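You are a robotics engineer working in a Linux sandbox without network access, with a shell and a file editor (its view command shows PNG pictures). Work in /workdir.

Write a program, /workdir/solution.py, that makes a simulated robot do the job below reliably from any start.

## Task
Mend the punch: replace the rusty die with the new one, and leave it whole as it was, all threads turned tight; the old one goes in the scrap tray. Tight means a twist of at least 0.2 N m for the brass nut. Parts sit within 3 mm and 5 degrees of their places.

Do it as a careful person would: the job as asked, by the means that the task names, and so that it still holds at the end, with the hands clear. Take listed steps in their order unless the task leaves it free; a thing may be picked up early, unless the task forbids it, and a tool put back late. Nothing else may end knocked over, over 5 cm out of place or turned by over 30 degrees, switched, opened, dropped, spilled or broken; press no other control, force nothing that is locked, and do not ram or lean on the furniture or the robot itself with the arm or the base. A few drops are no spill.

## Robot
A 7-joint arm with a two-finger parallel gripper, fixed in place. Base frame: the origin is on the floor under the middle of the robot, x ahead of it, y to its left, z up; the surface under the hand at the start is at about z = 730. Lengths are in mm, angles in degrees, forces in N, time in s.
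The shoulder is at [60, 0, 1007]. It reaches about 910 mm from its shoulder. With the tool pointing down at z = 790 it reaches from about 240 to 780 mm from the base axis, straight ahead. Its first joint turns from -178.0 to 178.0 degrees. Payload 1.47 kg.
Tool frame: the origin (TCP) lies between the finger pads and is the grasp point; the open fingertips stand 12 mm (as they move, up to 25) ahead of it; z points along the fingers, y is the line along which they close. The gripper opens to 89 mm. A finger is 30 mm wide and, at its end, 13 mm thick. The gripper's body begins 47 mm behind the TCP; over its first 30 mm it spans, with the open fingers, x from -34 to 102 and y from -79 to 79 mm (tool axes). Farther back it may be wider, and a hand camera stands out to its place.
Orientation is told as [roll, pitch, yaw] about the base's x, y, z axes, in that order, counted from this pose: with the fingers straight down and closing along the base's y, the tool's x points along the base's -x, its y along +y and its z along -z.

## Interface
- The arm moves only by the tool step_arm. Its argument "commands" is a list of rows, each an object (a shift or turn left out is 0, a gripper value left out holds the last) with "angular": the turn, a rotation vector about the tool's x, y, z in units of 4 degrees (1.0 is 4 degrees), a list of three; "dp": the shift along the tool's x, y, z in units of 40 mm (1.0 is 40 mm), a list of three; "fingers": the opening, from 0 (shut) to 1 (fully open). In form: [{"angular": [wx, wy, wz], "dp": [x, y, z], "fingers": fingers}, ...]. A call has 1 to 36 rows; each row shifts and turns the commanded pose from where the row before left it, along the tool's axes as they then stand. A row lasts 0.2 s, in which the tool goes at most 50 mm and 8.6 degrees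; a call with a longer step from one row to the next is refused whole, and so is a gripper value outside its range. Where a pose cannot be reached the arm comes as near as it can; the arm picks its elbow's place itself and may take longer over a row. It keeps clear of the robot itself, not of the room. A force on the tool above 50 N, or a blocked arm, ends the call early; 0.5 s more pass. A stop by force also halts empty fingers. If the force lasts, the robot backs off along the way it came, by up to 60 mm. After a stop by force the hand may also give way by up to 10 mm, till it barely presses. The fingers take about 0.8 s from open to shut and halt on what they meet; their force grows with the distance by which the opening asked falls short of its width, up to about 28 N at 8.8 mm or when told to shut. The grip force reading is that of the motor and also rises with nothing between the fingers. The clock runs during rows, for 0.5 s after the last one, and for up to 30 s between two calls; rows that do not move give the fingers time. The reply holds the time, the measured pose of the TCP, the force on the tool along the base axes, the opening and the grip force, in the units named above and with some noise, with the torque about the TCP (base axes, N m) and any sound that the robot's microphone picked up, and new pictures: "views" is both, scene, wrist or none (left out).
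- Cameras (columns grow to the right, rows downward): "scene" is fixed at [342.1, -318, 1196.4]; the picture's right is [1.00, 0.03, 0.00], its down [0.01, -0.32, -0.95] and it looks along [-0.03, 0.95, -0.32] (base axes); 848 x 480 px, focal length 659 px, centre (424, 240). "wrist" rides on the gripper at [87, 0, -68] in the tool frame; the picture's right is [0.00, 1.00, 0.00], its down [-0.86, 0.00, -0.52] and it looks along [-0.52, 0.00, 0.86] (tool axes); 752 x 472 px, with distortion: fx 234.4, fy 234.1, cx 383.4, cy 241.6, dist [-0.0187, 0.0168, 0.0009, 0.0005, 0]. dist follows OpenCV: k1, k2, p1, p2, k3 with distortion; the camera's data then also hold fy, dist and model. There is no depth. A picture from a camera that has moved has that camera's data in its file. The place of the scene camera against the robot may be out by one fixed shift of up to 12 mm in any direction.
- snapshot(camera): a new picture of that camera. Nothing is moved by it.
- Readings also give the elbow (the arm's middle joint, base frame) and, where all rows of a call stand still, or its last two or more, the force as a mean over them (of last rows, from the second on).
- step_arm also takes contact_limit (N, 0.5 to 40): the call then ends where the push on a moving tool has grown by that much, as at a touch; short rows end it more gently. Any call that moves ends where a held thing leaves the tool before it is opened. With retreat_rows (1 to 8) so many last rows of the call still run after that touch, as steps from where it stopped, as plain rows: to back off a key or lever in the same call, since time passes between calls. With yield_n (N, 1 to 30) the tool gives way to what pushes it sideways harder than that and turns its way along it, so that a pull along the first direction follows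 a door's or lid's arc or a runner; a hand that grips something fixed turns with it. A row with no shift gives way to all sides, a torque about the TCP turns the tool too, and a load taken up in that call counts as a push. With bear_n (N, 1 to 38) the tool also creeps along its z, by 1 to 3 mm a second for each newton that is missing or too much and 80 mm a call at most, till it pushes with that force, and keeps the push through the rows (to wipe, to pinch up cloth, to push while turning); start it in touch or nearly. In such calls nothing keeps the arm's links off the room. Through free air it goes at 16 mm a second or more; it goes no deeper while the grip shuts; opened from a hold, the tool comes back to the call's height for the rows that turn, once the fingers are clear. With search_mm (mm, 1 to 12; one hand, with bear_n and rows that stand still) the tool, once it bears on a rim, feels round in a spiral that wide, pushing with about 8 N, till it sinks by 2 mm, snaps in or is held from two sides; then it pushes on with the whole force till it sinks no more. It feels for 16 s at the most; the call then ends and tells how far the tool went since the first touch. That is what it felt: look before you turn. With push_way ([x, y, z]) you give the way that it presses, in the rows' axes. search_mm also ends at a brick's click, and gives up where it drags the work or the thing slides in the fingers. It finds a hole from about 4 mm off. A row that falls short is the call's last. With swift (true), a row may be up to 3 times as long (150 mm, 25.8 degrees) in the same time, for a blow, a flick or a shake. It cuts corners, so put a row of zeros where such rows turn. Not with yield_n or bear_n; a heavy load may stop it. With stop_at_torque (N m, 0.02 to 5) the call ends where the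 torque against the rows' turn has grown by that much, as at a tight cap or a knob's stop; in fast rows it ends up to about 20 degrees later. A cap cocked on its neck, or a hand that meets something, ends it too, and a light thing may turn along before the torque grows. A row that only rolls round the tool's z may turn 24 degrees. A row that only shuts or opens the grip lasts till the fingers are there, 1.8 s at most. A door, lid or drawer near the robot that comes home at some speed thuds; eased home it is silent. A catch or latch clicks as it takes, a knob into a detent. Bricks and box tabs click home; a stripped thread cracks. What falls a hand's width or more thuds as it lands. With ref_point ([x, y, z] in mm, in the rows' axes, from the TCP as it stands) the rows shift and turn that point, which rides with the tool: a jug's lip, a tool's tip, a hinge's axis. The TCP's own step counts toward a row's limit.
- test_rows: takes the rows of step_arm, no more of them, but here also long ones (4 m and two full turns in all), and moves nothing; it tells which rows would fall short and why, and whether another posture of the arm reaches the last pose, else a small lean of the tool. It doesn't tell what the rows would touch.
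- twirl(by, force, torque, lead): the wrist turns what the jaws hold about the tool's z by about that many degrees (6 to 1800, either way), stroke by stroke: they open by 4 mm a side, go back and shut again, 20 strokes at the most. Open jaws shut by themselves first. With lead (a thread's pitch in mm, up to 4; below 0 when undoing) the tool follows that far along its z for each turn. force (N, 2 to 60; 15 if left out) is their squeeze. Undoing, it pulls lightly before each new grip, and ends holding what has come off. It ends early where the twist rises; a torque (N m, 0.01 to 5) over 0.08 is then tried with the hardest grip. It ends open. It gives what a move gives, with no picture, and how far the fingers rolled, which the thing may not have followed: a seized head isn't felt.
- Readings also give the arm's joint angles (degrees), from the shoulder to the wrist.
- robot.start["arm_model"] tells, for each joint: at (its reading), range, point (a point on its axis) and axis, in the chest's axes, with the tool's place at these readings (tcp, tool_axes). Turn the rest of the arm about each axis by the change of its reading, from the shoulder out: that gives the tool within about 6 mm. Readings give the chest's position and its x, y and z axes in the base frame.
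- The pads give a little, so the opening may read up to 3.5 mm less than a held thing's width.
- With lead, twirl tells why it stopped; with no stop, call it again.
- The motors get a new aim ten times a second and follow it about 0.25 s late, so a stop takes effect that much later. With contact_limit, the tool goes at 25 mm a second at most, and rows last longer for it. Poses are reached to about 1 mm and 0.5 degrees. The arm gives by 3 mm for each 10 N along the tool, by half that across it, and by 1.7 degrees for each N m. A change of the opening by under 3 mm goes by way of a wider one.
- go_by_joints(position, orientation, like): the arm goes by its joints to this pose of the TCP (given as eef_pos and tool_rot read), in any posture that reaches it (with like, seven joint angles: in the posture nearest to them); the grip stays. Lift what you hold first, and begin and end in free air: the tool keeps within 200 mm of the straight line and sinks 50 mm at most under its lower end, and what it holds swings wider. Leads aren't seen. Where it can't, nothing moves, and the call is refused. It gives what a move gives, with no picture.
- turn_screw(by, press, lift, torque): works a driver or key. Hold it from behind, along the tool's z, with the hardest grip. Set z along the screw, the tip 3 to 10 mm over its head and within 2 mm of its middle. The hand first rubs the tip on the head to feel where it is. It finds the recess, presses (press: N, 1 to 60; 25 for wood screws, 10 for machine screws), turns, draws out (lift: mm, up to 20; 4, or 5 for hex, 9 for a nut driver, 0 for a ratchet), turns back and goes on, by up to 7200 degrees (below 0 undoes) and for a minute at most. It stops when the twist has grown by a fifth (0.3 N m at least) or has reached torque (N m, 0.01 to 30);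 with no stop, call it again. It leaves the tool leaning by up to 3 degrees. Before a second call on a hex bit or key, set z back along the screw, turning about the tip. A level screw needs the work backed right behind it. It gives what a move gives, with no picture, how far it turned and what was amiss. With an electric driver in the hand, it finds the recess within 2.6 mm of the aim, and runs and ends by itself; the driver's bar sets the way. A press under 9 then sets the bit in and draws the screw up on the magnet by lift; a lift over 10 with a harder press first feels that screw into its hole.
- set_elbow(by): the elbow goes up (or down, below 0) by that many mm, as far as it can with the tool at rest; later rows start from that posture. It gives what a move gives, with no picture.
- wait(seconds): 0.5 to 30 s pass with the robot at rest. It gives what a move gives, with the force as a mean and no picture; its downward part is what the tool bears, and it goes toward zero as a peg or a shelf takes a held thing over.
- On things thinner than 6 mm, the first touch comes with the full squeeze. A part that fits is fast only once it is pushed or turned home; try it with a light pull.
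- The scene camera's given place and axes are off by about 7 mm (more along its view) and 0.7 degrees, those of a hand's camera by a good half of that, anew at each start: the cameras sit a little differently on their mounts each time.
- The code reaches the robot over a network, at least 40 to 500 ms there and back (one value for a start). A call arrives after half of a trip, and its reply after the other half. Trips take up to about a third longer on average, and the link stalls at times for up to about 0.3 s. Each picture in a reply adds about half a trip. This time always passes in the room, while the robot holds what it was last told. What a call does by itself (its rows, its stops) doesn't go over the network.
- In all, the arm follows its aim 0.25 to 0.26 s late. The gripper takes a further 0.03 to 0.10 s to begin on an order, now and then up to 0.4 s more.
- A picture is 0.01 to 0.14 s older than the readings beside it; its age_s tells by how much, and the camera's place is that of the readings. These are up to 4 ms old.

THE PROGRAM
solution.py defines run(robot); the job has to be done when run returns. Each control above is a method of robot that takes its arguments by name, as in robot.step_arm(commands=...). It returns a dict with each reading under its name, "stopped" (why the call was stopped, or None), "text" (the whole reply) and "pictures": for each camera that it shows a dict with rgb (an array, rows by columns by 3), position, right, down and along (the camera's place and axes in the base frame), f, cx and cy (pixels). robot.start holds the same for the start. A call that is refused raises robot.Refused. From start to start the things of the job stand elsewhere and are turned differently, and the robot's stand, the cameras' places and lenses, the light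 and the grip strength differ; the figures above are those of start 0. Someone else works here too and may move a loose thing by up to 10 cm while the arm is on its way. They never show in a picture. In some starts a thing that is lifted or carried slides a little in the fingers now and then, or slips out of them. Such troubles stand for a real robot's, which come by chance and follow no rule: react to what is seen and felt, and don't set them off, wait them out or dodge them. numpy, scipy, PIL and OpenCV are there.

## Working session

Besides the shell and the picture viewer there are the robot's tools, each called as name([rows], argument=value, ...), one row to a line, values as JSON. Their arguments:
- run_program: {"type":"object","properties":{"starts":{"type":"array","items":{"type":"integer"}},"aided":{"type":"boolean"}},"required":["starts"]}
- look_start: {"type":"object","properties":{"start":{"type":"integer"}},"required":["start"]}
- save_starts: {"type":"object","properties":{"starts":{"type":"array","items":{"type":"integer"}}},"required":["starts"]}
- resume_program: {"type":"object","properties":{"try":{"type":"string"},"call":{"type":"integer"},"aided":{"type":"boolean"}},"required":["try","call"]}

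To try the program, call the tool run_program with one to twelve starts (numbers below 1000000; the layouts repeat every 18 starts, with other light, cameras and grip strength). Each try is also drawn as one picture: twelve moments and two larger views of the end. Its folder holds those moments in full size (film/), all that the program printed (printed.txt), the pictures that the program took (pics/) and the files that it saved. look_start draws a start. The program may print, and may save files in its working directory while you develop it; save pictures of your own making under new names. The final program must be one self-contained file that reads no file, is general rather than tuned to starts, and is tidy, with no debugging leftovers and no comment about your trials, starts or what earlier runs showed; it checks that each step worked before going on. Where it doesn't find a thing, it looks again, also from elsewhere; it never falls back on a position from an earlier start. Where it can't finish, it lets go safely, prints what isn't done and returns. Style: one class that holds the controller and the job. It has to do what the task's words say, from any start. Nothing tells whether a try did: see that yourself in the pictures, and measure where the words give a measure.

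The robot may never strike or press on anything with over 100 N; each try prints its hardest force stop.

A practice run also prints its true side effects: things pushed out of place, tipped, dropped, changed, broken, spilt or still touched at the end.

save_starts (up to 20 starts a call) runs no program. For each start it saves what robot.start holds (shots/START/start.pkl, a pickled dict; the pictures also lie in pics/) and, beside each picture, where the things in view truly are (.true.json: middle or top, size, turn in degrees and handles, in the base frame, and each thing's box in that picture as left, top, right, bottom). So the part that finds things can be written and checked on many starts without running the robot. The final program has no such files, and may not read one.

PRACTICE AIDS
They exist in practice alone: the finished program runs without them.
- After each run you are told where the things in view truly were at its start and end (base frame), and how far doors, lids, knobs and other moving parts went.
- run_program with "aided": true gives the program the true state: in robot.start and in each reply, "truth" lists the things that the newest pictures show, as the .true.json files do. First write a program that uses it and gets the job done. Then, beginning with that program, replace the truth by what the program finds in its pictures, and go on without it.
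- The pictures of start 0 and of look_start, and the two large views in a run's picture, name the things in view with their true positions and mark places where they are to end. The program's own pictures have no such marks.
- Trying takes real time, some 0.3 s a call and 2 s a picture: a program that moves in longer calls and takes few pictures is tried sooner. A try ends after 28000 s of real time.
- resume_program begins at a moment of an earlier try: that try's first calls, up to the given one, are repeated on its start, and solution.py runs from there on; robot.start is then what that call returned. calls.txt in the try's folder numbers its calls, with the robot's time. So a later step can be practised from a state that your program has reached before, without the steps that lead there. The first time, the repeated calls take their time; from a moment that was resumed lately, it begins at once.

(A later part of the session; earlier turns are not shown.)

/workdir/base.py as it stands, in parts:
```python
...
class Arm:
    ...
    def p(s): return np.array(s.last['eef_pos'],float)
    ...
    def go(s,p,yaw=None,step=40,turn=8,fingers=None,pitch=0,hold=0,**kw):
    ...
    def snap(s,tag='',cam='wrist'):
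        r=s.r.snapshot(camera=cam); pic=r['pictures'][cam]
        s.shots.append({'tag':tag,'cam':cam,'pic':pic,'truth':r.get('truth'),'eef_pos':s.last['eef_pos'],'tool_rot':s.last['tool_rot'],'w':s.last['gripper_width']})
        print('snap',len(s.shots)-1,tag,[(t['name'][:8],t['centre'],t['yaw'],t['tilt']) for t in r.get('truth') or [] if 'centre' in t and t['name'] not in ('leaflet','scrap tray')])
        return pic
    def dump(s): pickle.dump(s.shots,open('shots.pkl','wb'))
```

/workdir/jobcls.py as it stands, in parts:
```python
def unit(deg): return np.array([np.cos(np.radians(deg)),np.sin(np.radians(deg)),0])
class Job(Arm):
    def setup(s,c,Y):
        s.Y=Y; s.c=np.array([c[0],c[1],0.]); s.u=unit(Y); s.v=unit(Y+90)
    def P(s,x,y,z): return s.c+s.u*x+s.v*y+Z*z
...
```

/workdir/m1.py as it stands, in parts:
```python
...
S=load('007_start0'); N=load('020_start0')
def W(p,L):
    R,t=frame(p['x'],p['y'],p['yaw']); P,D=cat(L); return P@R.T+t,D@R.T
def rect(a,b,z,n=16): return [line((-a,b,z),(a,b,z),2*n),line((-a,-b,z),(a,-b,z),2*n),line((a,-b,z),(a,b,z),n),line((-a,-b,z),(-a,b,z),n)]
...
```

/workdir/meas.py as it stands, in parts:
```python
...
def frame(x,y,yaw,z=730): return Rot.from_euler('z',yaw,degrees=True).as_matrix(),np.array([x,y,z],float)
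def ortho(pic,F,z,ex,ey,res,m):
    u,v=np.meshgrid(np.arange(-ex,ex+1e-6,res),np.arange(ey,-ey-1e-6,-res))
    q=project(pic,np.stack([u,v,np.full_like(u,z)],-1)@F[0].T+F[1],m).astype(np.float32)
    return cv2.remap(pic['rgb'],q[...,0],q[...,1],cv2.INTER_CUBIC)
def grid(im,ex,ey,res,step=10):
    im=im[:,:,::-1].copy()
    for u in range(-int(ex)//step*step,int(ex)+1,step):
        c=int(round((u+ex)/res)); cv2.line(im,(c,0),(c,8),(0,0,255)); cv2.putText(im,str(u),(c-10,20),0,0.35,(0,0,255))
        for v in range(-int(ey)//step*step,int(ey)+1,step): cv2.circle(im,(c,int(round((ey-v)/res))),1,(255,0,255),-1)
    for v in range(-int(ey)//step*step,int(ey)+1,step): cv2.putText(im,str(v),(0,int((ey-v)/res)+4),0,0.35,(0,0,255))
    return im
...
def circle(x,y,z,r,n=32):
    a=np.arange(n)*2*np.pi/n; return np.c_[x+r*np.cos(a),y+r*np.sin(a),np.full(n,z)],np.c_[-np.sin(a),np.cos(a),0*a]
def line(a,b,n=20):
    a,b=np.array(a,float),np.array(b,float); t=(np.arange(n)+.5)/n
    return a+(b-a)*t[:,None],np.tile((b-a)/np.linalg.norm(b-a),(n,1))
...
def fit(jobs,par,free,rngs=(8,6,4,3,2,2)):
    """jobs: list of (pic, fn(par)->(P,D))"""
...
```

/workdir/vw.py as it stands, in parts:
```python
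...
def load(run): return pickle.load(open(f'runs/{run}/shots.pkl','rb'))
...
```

View /workdir/v/o.png

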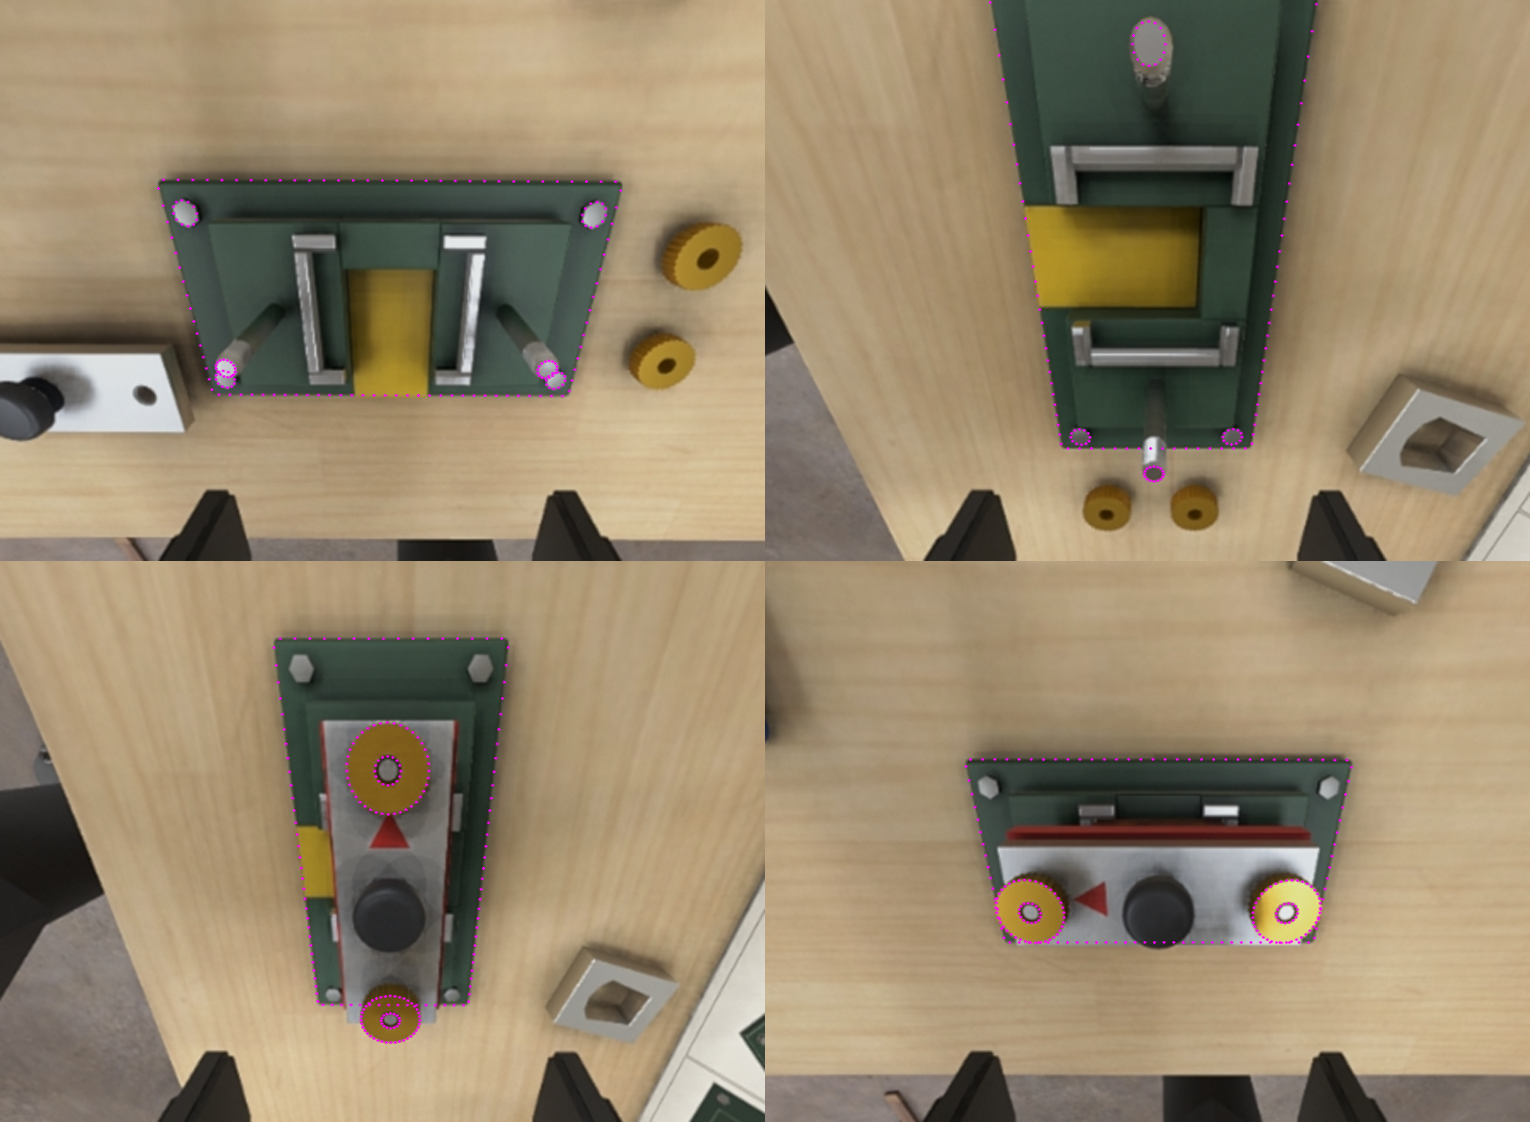

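```bash
cd /workdir; python - <<'EOF'
from m1 import *
par=pickle.load(open('par0.pkl','rb')); m=np.array([par[k] for k in cam])
F=frame(303.75,431.08,-45)
def o(pic,F,z,ex=75,ey=45): return grid(ortho(pic,F,z,ex,ey,0.2,m),ex,ey,0.2)
a=[o(N[0]['pic'],F,65.5),o(N[6]['pic'],frame(155,522.3,-45),22.5),o(N[8]['pic'],F,54),o(N[20]['pic'],F,28),o(S[3]['pic'],frame(464,469,-152),18),o(N[19]['pic'],F,28)]
cv2.imwrite('v/o.png',np.vstack([np.hstack(a[i:i+2]) for i in (0,2,4)]))
EOF
```

```text
(no output)
```

View /workdir/v/o.png

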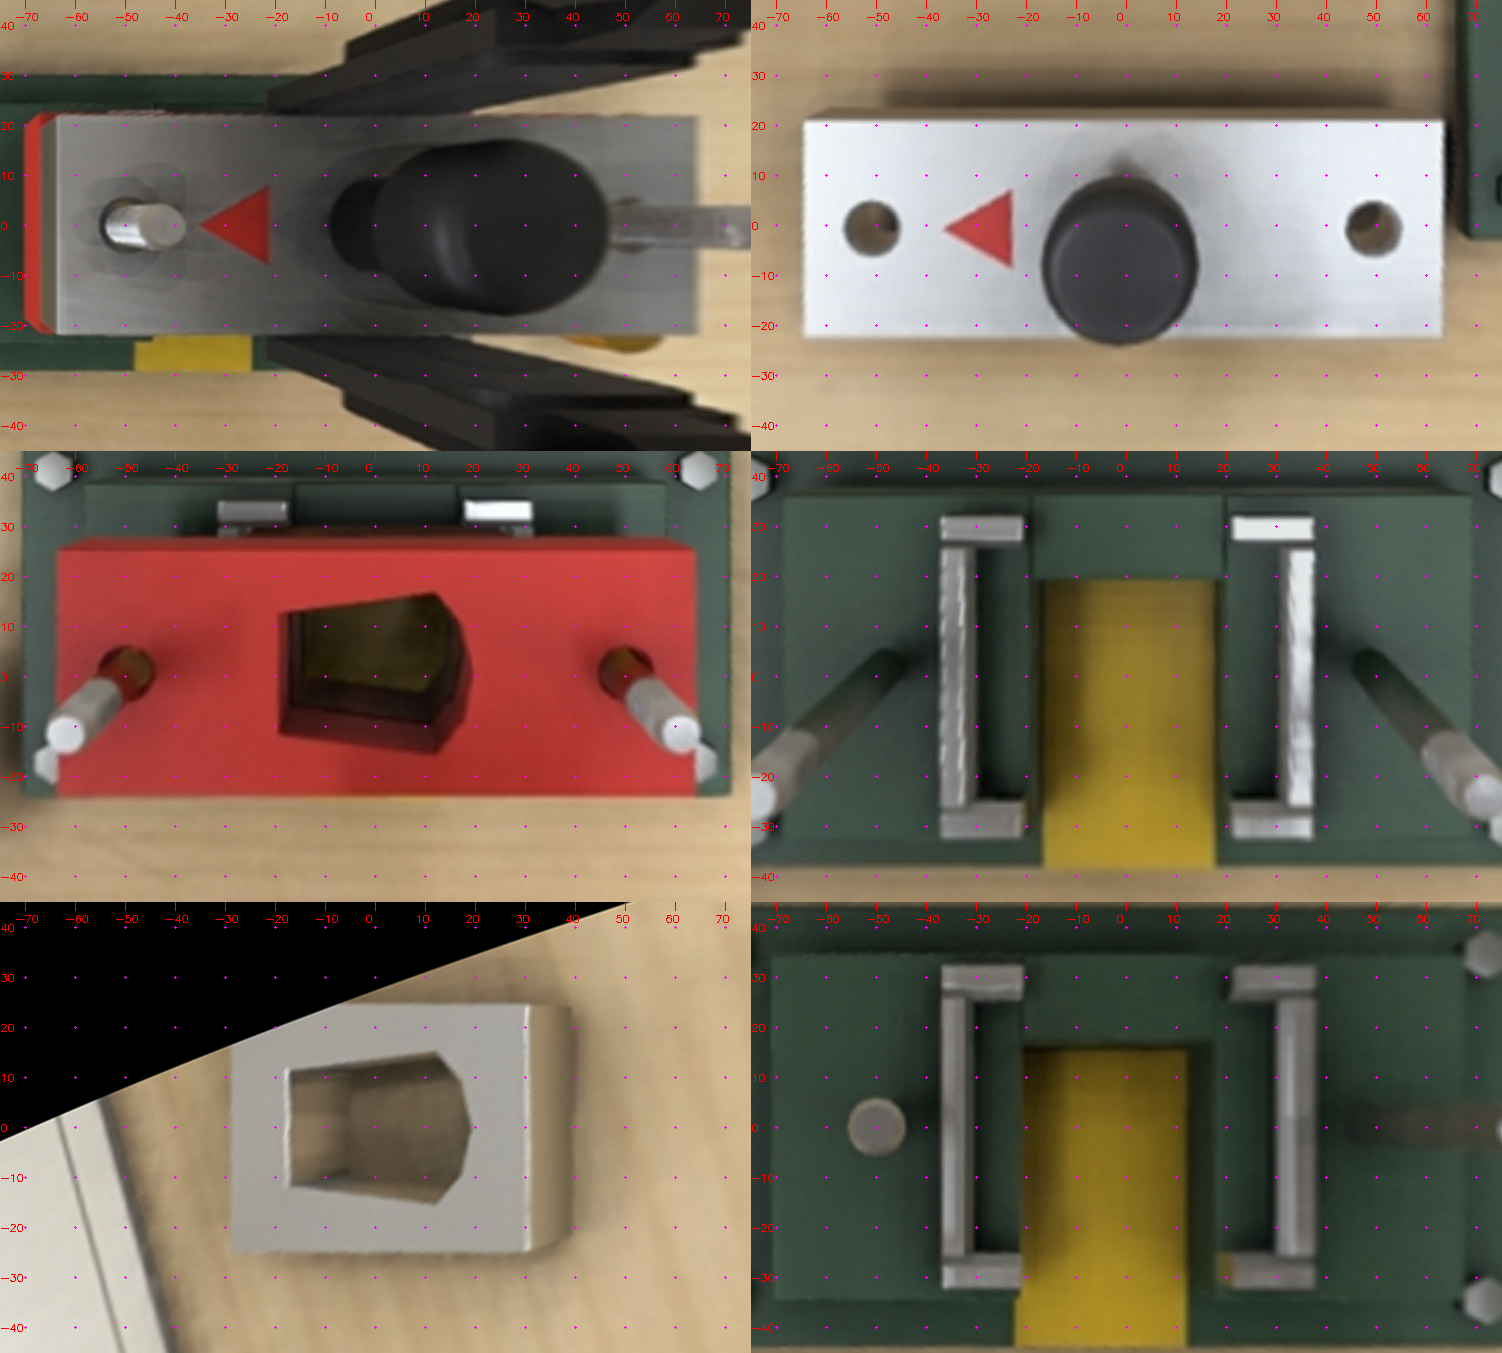

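```bash
cd /workdir; cat > m2.py <<'EOF'
from m1 import *
par=pickle.load(open('par0.pkl','rb'))
def poly(pts,z,n=6): return [line((*pts[i-1],z),(*pts[i],z),n) for i in range(len(pts))]
def head(p): return W(p,rect(p['hl'],p['hw'],p['hz'])+poly([(p['t0'],0),(p['t1'],p['t2']),(p['t1'],-p['t2'])],p['hz']))
par.update(hl=64,hw=22,hz=65.5,t0=-35.5,t1=-22,t2=8,kz=86,kr=13,hr=5.5)
fit([(S[i]['pic'],head) for i in range(7)],par,['hl','hw','hz','t0','t1','t2','x','y','yaw'],(3,2,2))
fit([(S[i]['pic'],lambda p:W(p,[circle(0,0,p['kz'],p['kr'],40)])) for i in (2,5)],par,['kz','kr'],(4,3,2))
def tag(p,z): 
    h=[(p['a0'],p['b0']),(p['a1'],p['b1']),(p['a2'],p['b2'])]
    return poly([(a,-b) for a,b in h]+[(p['a3'],0)]+h[::-1],z,8)
par.update(a0=-19,b0=12.3,a1=12.3,b1=16.2,a2=17,b2=9.5,a3=19.3,pz=54,pl=64,pw=25)
fit([(N[i]['pic'],lambda p:W(p,tag(p,p['pz'])+rect(p['pl'],p['pw'],p['pz']))) for i in (7,8,9,13,14)],par,'a0 b0 a1 b1 a2 b2 a3 pz pl pw x y yaw'.split(),(3,2,2))
p2=dict(par,x=155,y=522.3,hz=22.5)
fit([(N[i]['pic'],lambda p:W(p,rect(p['hl'],p['hw'],p['hz'])+[circle(s*50,0,p['hz'],p['hr']) for s in (1,-1)])) for i in (4,5,6,8)],p2,'hl hw hz hr x y yaw'.split(),(3,2,2))
p2=dict(par,x=464,y=469,yaw=-152,a0=-18,b0=11.7,a1=11.7,b1=15.3,a2=16.3,b2=9,a3=18.3,pz=18,pl=30,pw=25)
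fit([(q['pic'],lambda p:W(p,tag(p,p['pz'])+rect(p['pl'],p['pw'],p['pz']))) for q in (S[0],S[1],S[3],S[4],S[6],N[19],N[23])],p2,'a0 b0 a1 b1 a2 b2 a3 pz pl pw x y yaw'.split(),(3,2,2))
m=np.array([par[k] for k in cam])
a=[grid(ortho(q['pic'],frame(205,686,-45),z,90,70,0.3,m),90,70,0.3) for q,z in ((N[18],30),(N[5],30))]
cv2.imwrite('v/o.png',np.hstack(a))
EOF
python m2.py
```

```text
n 717 med 0.175 {'hl': 63.98, 'hw': 21.81, 'hz': 65.71, 't0': -35.89, 't1': -22.06, 't2': 7.88, 'x': 303.65, 'y': 431.13, 'yaw': -45.08}
n 71 med 0.205 {'kz': 84.41, 'kr': 13.9}
n 736 med 0.373 {'a0': -19.52, 'b0': 11.61, 'a1': 11.86, 'b1': 16.27, 'a2': 17.17, 'b2': 9.73, 'a3': 19.39, 'pz': 53.85, 'pl': 63.89, 'pw': 24.79, 'x': 303.87, 'y': 430.92, 'yaw': -44.83}
n 622 med 0.188 {'hl': 63.76, 'hw': 21.68, 'hz': 23.0, 'hr': 5.57, 'x': 154.29, 'y': 522.29, 'yaw': -45.1}
n 1011 med 0.186 {'a0': -17.97, 'b0': 11.61, 'a1': 11.17, 'b1': 15.32, 'a2': 16.22, 'b2': 9.24, 'a3': 18.2, 'pz': 17.53, 'pl': 30.21, 'pw': 24.92, 'x': 463.43, 'y': 468.84, 'yaw': -152.11}
```

View /workdir/v/o.png

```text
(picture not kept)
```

```bash
cd /workdir; python - <<'EOF'
import pickle,cv2,numpy as np
ims=[cv2.resize(pickle.load(open(f'shots/{i}/start.pkl','rb'))['pictures']['wrist']['rgb'][:,:,::-1],None,fx=0.5,fy=0.5,interpolation=cv2.INTER_AREA) for i in range(18)]
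ims+= [ims[0]*0]*2
for i,m in enumerate(ims): cv2.putText(m,str(i),(5,20),0,0.7,(0,0,255),2)
cv2.imwrite('v/p.png',np.vstack([np.hstack(ims[i:i+4]) for i in range(0,20,4)]))
EOF
```

```text
(no output)
```

View /workdir/v/p.png

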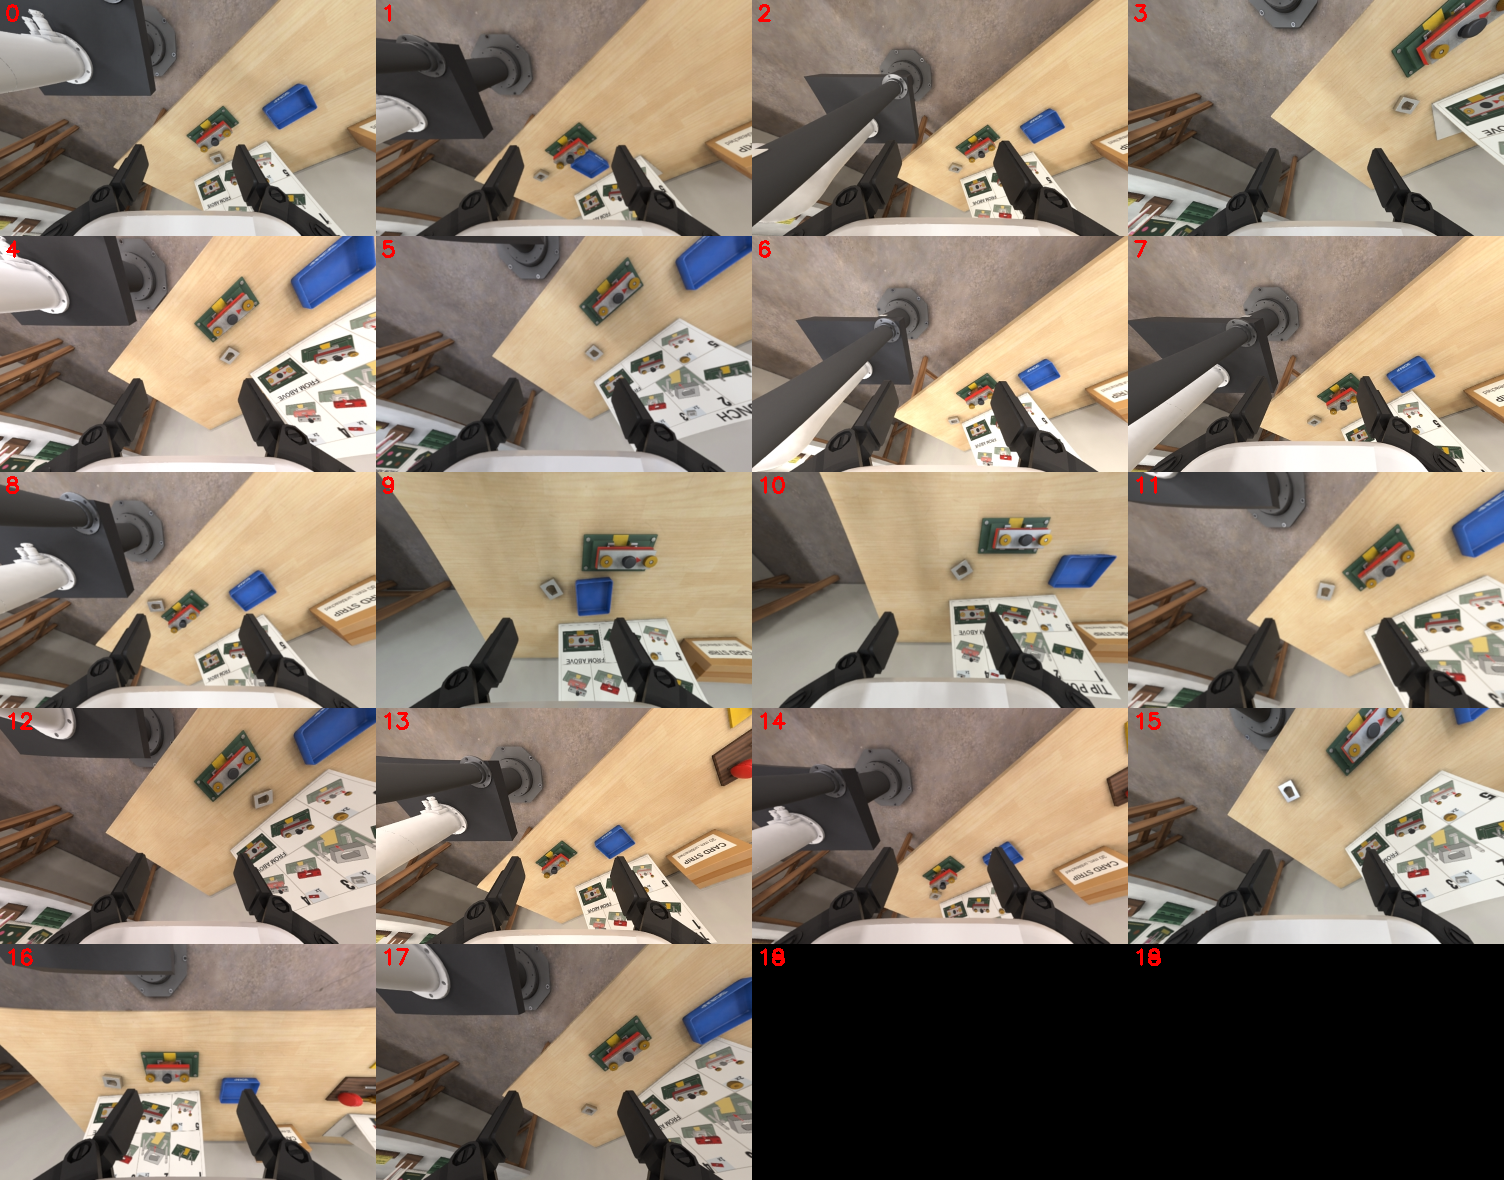

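```bash
cd /workdir; cat > main.py <<'EOF'
def run(robot):
    a=Job(robot); a.show=lambda t='':None; T={t['name']:t for t in robot.start['truth']}
    a.setup(T['punch head']['centre'],T['punch head']['yaw']); P=a.P; Y=a.Y
    for cam,pic in robot.start['pictures'].items(): a.shots.append({'tag':'start','cam':cam,'pic':pic,'truth':robot.start['truth'],'eef_pos':a.last['eef_pos'],'tool_rot':a.last['tool_rot'],'w':89})
    def look(p,yaw,tag,off=40):
        a.go(p+unit(yaw)*off,yaw,hold=1); a.snap(tag)
    look(P(10,-10,970),0,'first')
    look(P(0,0,960),Y,'high'); look(P(0,0,875),Y,'low'); look(P(0,0,875),Y-90,'low'); look(P(0,0,875),Y-180,'low'); look(P(0,0,960),Y-180,'high')
    T={t['name']:t for s in a.shots for t in s['truth'] if 'centre' in t}
    d=np.array([*T['die']['centre'][:2],0]); yaw=T['die']['yaw']
    if unit(yaw)@a.v<0: yaw+=180
    a.go(P(0,0,900),yaw); look(d+Z*860,yaw,'die',0); look(d+Z*810,yaw,'die',0); a.go(d+Z*900)
    a.dump()
EOF
cat base.py jobcls.py main.py > solution.py
```

```text
(no output)
```

run_program(starts=[1,2,4,6,7,8,9,12,13,15,16,17], aided=true)

```text
start 1: the program ran to its end; ended at 32 s after 18 calls; force stops 0; side effects: none; picture: runs/021_start1/film.png
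truly, at the start (base frame, mm): die middle [387.0, 403.0, 739.0], turned 139.0 degrees; stripper pad middle [198.0, 537.0, 777.0], turned -45.0 degrees; punch head middle [198.0, 537.0, 795.0], turned -45.0 degrees; brass nut middle [163.0, 573.0, 803.0], turned -45.0 degrees; brass nut middle [233.0, 502.0, 803.0], turned -45.0 degrees; rusty die middle [198.0, 537.0, 761.0], turned -45.0 degrees; scrap tray top [302.0, 623.0, 734.0], turned -130.0 degrees; scrap tray middle [302.0, 623.0, 745.0], turned -130.0 degrees
truly, at the end (base frame, mm): die middle [387.0, 403.0, 739.0], turned 139.0 degrees; stripper pad middle [198.0, 537.0, 777.0], turned -45.0 degrees; punch head middle [198.0, 537.0, 795.0], turned -45.0 degrees; brass nut middle [163.0, 573.0, 803.0], turned -45.0 degrees; brass nut middle [233.0, 502.0, 803.0], turned -45.0 degrees; rusty die middle [198.0, 537.0, 761.0], turned -45.0 degrees; scrap tray middle [302.0, 623.0, 745.0], turned -130.0 degrees; leaflet middle [482.0, 773.0, 863.0], turned -40.0 degrees
snap 2 first [('die', [387.0, 403.0, 739.0], 139.0, 0), ('stripper', [198.0, 537.0, 777.0], -45.0, 0), ('punch he', [198.0, 537.0, 795.0], -45.0, 0), ('brass nu', [163.0, 573.0, 803.0], -45.0, 0), ('brass nu', [233.0, 502.0, 803.0], -45.0, 0), ('rusty di', [198.0, 537.0, 761.0], -45.0, 0)]
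snap 3 high [('die', [387.0, 403.0, 739.0], 139.0, 0), ('stripper', [198.0, 537.0, 777.0], -45.0, 0), ('punch he', [198.0, 537.0, 795.0], -45.0, 0), ('brass nu', [163.0, 573.0, 803.0], -45.0, 0), ('brass nu', [233.0, 502.0, 803.0], -45.0, 0), ('rusty di', [198.0, 537.0, 761.0], -45.0, 0)]
snap 4 low [('die', [387.0, 403.0, 739.0], 139.0, 0), ('stripper', [198.0, 537.0, 777.0], -45.0, 0), ('punch he', [198.0, 537.0, 795.0], -45.0, 0), ('brass nu', [163.0, 573.0, 803.0], -45.0, 0), ('brass nu', [233.0, 502.0, 803.0], -45.0, 0), ('rusty di', [198.0, 537.0, 761.0], -45.0, 0)]
snap 5 low [('die', [387.0, 403.0, 739.0], 139.0, 0), ('stripper', [198.0, 537.0, 777.0], -45.0, 0), ('punch he', [198.0, 537.0, 795.0], -45.0, 0), ('brass nu', [163.0, 573.0, 803.0], -45.0, 0), ('brass nu', [233.0, 502.0, 803.0], -45.0, 0), ('rusty di', [198.0, 537.0, 761.0], -45.0, 0)]
snap 6 low [('die', [387.0, 403.0, 739.0], 139.0, 0), ('stripper', [198.0, 537.0, 777.0], -45.0, 0), ('punch he', [198.0, 537.0, 795.0], -45.0, 0), ('brass nu', [163.0, 573.0, 803.0], -45.0, 0), ('brass nu', [233.0, 502.0, 803.0], -45.0, 0), ('rusty di', [198.0, 537.0, 761.0], -45.0, 0)]
snap 7 high [('die', [387.0, 403.0, 739.0], 139.0, 0), ('stripper', [198.0, 537.0, 777.0], -45.0, 0), ('punch he', [198.0, 537.0, 795.0], -45.0, 0), ('brass nu', [163.0, 573.0, 803.0], -45.0, 0), ('brass nu', [233.0, 502.0, 803.0], -45.0, 0), ('rusty di', [198.0, 537.0, 761.0], -45.0, 0)]
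snap 8 die [('die', [387.0, 403.0, 739.0], 139.0, 0), ('stripper', [198.0, 537.0, 777.0], -45.0, 0), ('punch he', [198.0, 537.0, 795.0], -45.0, 0), ('brass nu', [163.0, 573.0, 803.0], -45.0, 0), ('brass nu', [233.0, 502.0, 803.0], -45.0, 0), ('rusty di', [198.0, 537.0, 761.0], -45.0, 0)]
snap 9 die [('die', [387.0, 403.0, 739.0], 139.0, 0), ('stripper', [198.0, 537.0, 777.0], -45.0, 0), ('punch he', [198.0, 537.0, 795.0], -45.0, 0), ('brass nu', [163.0, 573.0, 803.0], -45.0, 0), ('brass nu', [233.0, 502.0, 803.0], -45.0, 0), ('rusty di', [198.0, 537.0, 761.0], -45.0, 0)]

start 2: the program ran to its end; ended at 28 s after 19 calls; force stops 0; side effects: none; picture: runs/021_start2/film.png
truly, at the start (base frame, mm): die middle [340.0, 408.0, 739.0], turned -115.0 degrees; stripper pad middle [163.0, 502.0, 777.0], turned -45.0 degrees; punch head middle [163.0, 502.0, 795.0], turned -45.0 degrees; brass nut middle [127.0, 537.0, 803.0], turned -45.0 degrees; brass nut middle [198.0, 467.0, 803.0], turned -45.0 degrees; rusty die middle [163.0, 502.0, 761.0], turned -45.0 degrees; scrap tray top [63.0, 757.0, 734.0], turned -45.0 degrees
truly, at the end (base frame, mm): die middle [340.0, 408.0, 739.0], turned -115.0 degrees; stripper pad middle [163.0, 502.0, 777.0], turned -45.0 degrees; punch head middle [163.0, 502.0, 795.0], turned -45.0 degrees; brass nut middle [127.0, 537.0, 803.0], turned -45.0 degrees; brass nut middle [198.0, 467.0, 803.0], turned -45.0 degrees; rusty die middle [163.0, 502.0, 761.0], turned -45.0 degrees; scrap tray top [63.0, 757.0, 734.0], turned -45.0 degrees; leaflet middle [416.0, 669.0, 863.0], turned -56.0 degrees
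snap 2 first [('die', [340.0, 408.0, 739.0], -115.0, 0), ('stripper', [163.0, 502.0, 777.0], -45.0, 0), ('punch he', [163.0, 502.0, 795.0], -45.0, 0), ('brass nu', [127.0, 537.0, 803.0], -45.0, 0), ('brass nu', [198.0, 467.0, 803.0], -45.0, 0), ('rusty di', [163.0, 502.0, 761.0], -45.0, 0)]
snap 3 high [('die', [340.0, 408.0, 739.0], -115.0, 0), ('stripper', [163.0, 502.0, 777.0], -45.0, 0), ('punch he', [163.0, 502.0, 795.0], -45.0, 0), ('brass nu', [127.0, 537.0, 803.0], -45.0, 0), ('brass nu', [198.0, 467.0, 803.0], -45.0, 0), ('rusty di', [163.0, 502.0, 761.0], -45.0, 0)]
snap 4 low [('die', [340.0, 408.0, 739.0], -115.0, 0), ('stripper', [163.0, 502.0, 777.0], -45.0, 0), ('punch he', [163.0, 502.0, 795.0], -45.0, 0), ('brass nu', [127.0, 537.0, 803.0], -45.0, 0), ('brass nu', [198.0, 467.0, 803.0], -45.0, 0), ('rusty di', [163.0, 502.0, 761.0], -45.0, 0)]
snap 5 low [('die', [340.0, 408.0, 739.0], -115.0, 0), ('stripper', [163.0, 502.0, 777.0], -45.0, 0), ('punch he', [163.0, 502.0, 795.0], -45.0, 0), ('brass nu', [127.0, 537.0, 803.0], -45.0, 0), ('brass nu', [198.0, 467.0, 803.0], -45.0, 0), ('rusty di', [163.0, 502.0, 761.0], -45.0, 0)]
snap 6 low [('die', [340.0, 408.0, 739.0], -115.0, 0), ('stripper', [163.0, 502.0, 777.0], -45.0, 0), ('punch he', [163.0, 502.0, 795.0], -45.0, 0), ('brass nu', [127.0, 537.0, 803.0], -45.0, 0), ('brass nu', [198.0, 467.0, 803.0], -45.0, 0), ('rusty di', [163.0, 502.0, 761.0], -45.0, 0)]
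snap 7 high [('die', [340.0, 408.0, 739.0], -115.0, 0), ('stripper', [163.0, 502.0, 777.0], -45.0, 0), ('punch he', [163.0, 502.0, 795.0], -45.0, 0), ('brass nu', [127.0, 537.0, 803.0], -45.0, 0), ('brass nu', [198.0, 467.0, 803.0], -45.0, 0), ('rusty di', [163.0, 502.0, 761.0], -45.0, 0)]
snap 8 die [('die', [340.0, 408.0, 739.0], -115.0, 0), ('stripper', [163.0, 502.0, 777.0], -45.0, 0), ('punch he', [163.0, 502.0, 795.0], -45.0, 0), ('brass nu', [127.0, 537.0, 803.0], -45.0, 0), ('brass nu', [198.0, 467.0, 803.0], -45.0, 0), ('rusty di', [163.0, 502.0, 761.0], -45.0, 0)]
snap 9 die [('die', [340.0, 408.0, 739.0], -115.0, 0), ('stripper', [163.0, 502.0, 777.0], -45.0, 0), ('punch he', [163.0, 502.0, 795.0], -45.0, 0), ('brass nu', [127.0, 537.0, 803.0], -45.0, 0), ('brass nu', [198.0, 467.0, 803.0], -45.0, 0), ('rusty di', [163.0, 502.0, 761.0], -45.0, 0)]

start 4: the program ran to its end; ended at 31 s after 18 calls; force stops 0; side effects: none; picture: runs/021_start4/film.png
truly, at the start (base frame, mm): die middle [282.0, 573.0, 739.0], turned 150.0 degrees; stripper pad middle [127.0, 537.0, 777.0], turned -45.0 degrees; punch head middle [127.0, 537.0, 795.0], turned -45.0 degrees; brass nut middle [92.0, 573.0, 803.0], turned -45.0 degrees; brass nut middle [163.0, 502.0, 803.0], turned -45.0 degrees; rusty die middle [127.0, 537.0, 761.0], turned -45.0 degrees; scrap tray top [28.0, 792.0, 734.0], turned -45.0 degrees
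truly, at the end (base frame, mm): die middle [218.0, 645.0, 739.0], turned 149.0 degrees; stripper pad middle [127.0, 537.0, 777.0], turned -45.0 degrees; punch head middle [127.0, 537.0, 795.0], turned -45.0 degrees; brass nut middle [92.0, 573.0, 803.0], turned -45.0 degrees; brass nut middle [163.0, 502.0, 803.0], turned -45.0 degrees; rusty die middle [127.0, 537.0, 761.0], turned -45.0 degrees; scrap tray top [28.0, 792.0, 734.0], turned -45.0 degrees; leaflet middle [296.0, 896.0, 863.0], turned -44.0 degrees; scrap tray middle [28.0, 792.0, 745.0], turned -45.0 degrees
snap 2 first [('die', [282.0, 573.0, 739.0], 150.0, 0), ('stripper', [127.0, 537.0, 777.0], -45.0, 0), ('punch he', [127.0, 537.0, 795.0], -45.0, 0), ('brass nu', [92.0, 573.0, 803.0], -45.0, 0), ('brass nu', [163.0, 502.0, 803.0], -45.0, 0), ('rusty di', [127.0, 537.0, 761.0], -45.0, 0)]
snap 3 high [('die', [282.0, 573.0, 739.0], 150.0, 0), ('stripper', [127.0, 537.0, 777.0], -45.0, 0), ('punch he', [127.0, 537.0, 795.0], -45.0, 0), ('brass nu', [92.0, 573.0, 803.0], -45.0, 0), ('brass nu', [163.0, 502.0, 803.0], -45.0, 0), ('rusty di', [127.0, 537.0, 761.0], -45.0, 0)]
snap 4 low [('die', [282.0, 573.0, 739.0], 150.0, 0), ('stripper', [127.0, 537.0, 777.0], -45.0, 0), ('punch he', [127.0, 537.0, 795.0], -45.0, 0), ('brass nu', [92.0, 573.0, 803.0], -45.0, 0), ('brass nu', [163.0, 502.0, 803.0], -45.0, 0), ('rusty di', [127.0, 537.0, 761.0], -45.0, 0)]
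snap 5 low [('die', [282.0, 573.0, 739.0], 150.0, 0), ('stripper', [127.0, 537.0, 777.0], -45.0, 0), ('punch he', [127.0, 537.0, 795.0], -45.0, 0), ('brass nu', [92.0, 573.0, 803.0], -45.0, 0), ('brass nu', [163.0, 502.0, 803.0], -45.0, 0), ('rusty di', [127.0, 537.0, 761.0], -45.0, 0)]
snap 6 low [('die', [282.0, 573.0, 739.0], 150.0, 0), ('stripper', [127.0, 537.0, 777.0], -45.0, 0), ('punch he', [127.0, 537.0, 795.0], -45.0, 0), ('brass nu', [92.0, 573.0, 803.0], -45.0, 0), ('brass nu', [163.0, 502.0, 803.0], -45.0, 0), ('rusty di', [127.0, 537.0, 761.0], -45.0, 0)]
snap 7 high [('die', [282.0, 573.0, 739.0], 150.0, 0), ('stripper', [127.0, 537.0, 777.0], -45.0, 0), ('punch he', [127.0, 537.0, 795.0], -45.0, 0), ('brass nu', [92.0, 573.0, 803.0], -45.0, 0), ('brass nu', [163.0, 502.0, 803.0], -45.0, 0), ('rusty di', [127.0, 537.0, 761.0], -45.0, 0)]
snap 8 die [('die', [282.0, 573.0, 739.0], 150.0, 0), ('stripper', [127.0, 537.0, 777.0], -45.0, 0), ('punch he', [127.0, 537.0, 795.0], -45.0, 0), ('brass nu', [92.0, 573.0, 803.0], -45.0, 0), ('brass nu', [163.0, 502.0, 803.0], -45.0, 0), ('rusty di', [127.0, 537.0, 761.0], -45.0, 0)]
snap 9 die [('die', [218.0, 645.0, 739.0], 149.0, 0), ('stripper', [127.0, 537.0, 777.0], -45.0, 0), ('punch he', [127.0, 537.0, 795.0], -45.0, 0), ('brass nu', [92.0, 573.0, 803.0], -45.0, 0), ('brass nu', [163.0, 502.0, 803.0], -45.0, 0), ('rusty di', [127.0, 537.0, 761.0], -45.0, 0)]

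start 6: the program ran to its end; ended at 26 s after 18 calls; force stops 0; side effects: none; picture: runs/021_start6/film.png
truly, at the start (base frame, mm): die middle [461.0, 437.0, 739.0], turned -70.0 degrees; stripper pad middle [198.0, 537.0, 777.0], turned -45.0 degrees; punch head middle [198.0, 537.0, 795.0], turned -45.0 degrees; brass nut middle [163.0, 573.0, 803.0], turned -45.0 degrees; brass nut middle [233.0, 502.0, 803.0], turned -45.0 degrees; rusty die middle [198.0, 537.0, 761.0], turned -45.0 degrees; scrap tray top [99.0, 792.0, 734.0], turned -45.0 degrees
truly, at the end (base frame, mm): die middle [461.0, 437.0, 739.0], turned -70.0 degrees; stripper pad middle [198.0, 537.0, 777.0], turned -45.0 degrees; punch head middle [198.0, 537.0, 795.0], turned -45.0 degrees; brass nut middle [163.0, 573.0, 803.0], turned -45.0 degrees; brass nut middle [233.0, 502.0, 803.0], turned -45.0 degrees; rusty die middle [198.0, 537.0, 761.0], turned -45.0 degrees; scrap tray top [99.0, 792.0, 734.0], turned -45.0 degrees; leaflet middle [432.0, 707.0, 863.0], turned -47.0 degrees
snap 2 first [('die', [461.0, 437.0, 739.0], -70.0, 0), ('stripper', [198.0, 537.0, 777.0], -45.0, 0), ('punch he', [198.0, 537.0, 795.0], -45.0, 0), ('brass nu', [163.0, 573.0, 803.0], -45.0, 0), ('brass nu', [233.0, 502.0, 803.0], -45.0, 0), ('rusty di', [198.0, 537.0, 761.0], -45.0, 0)]
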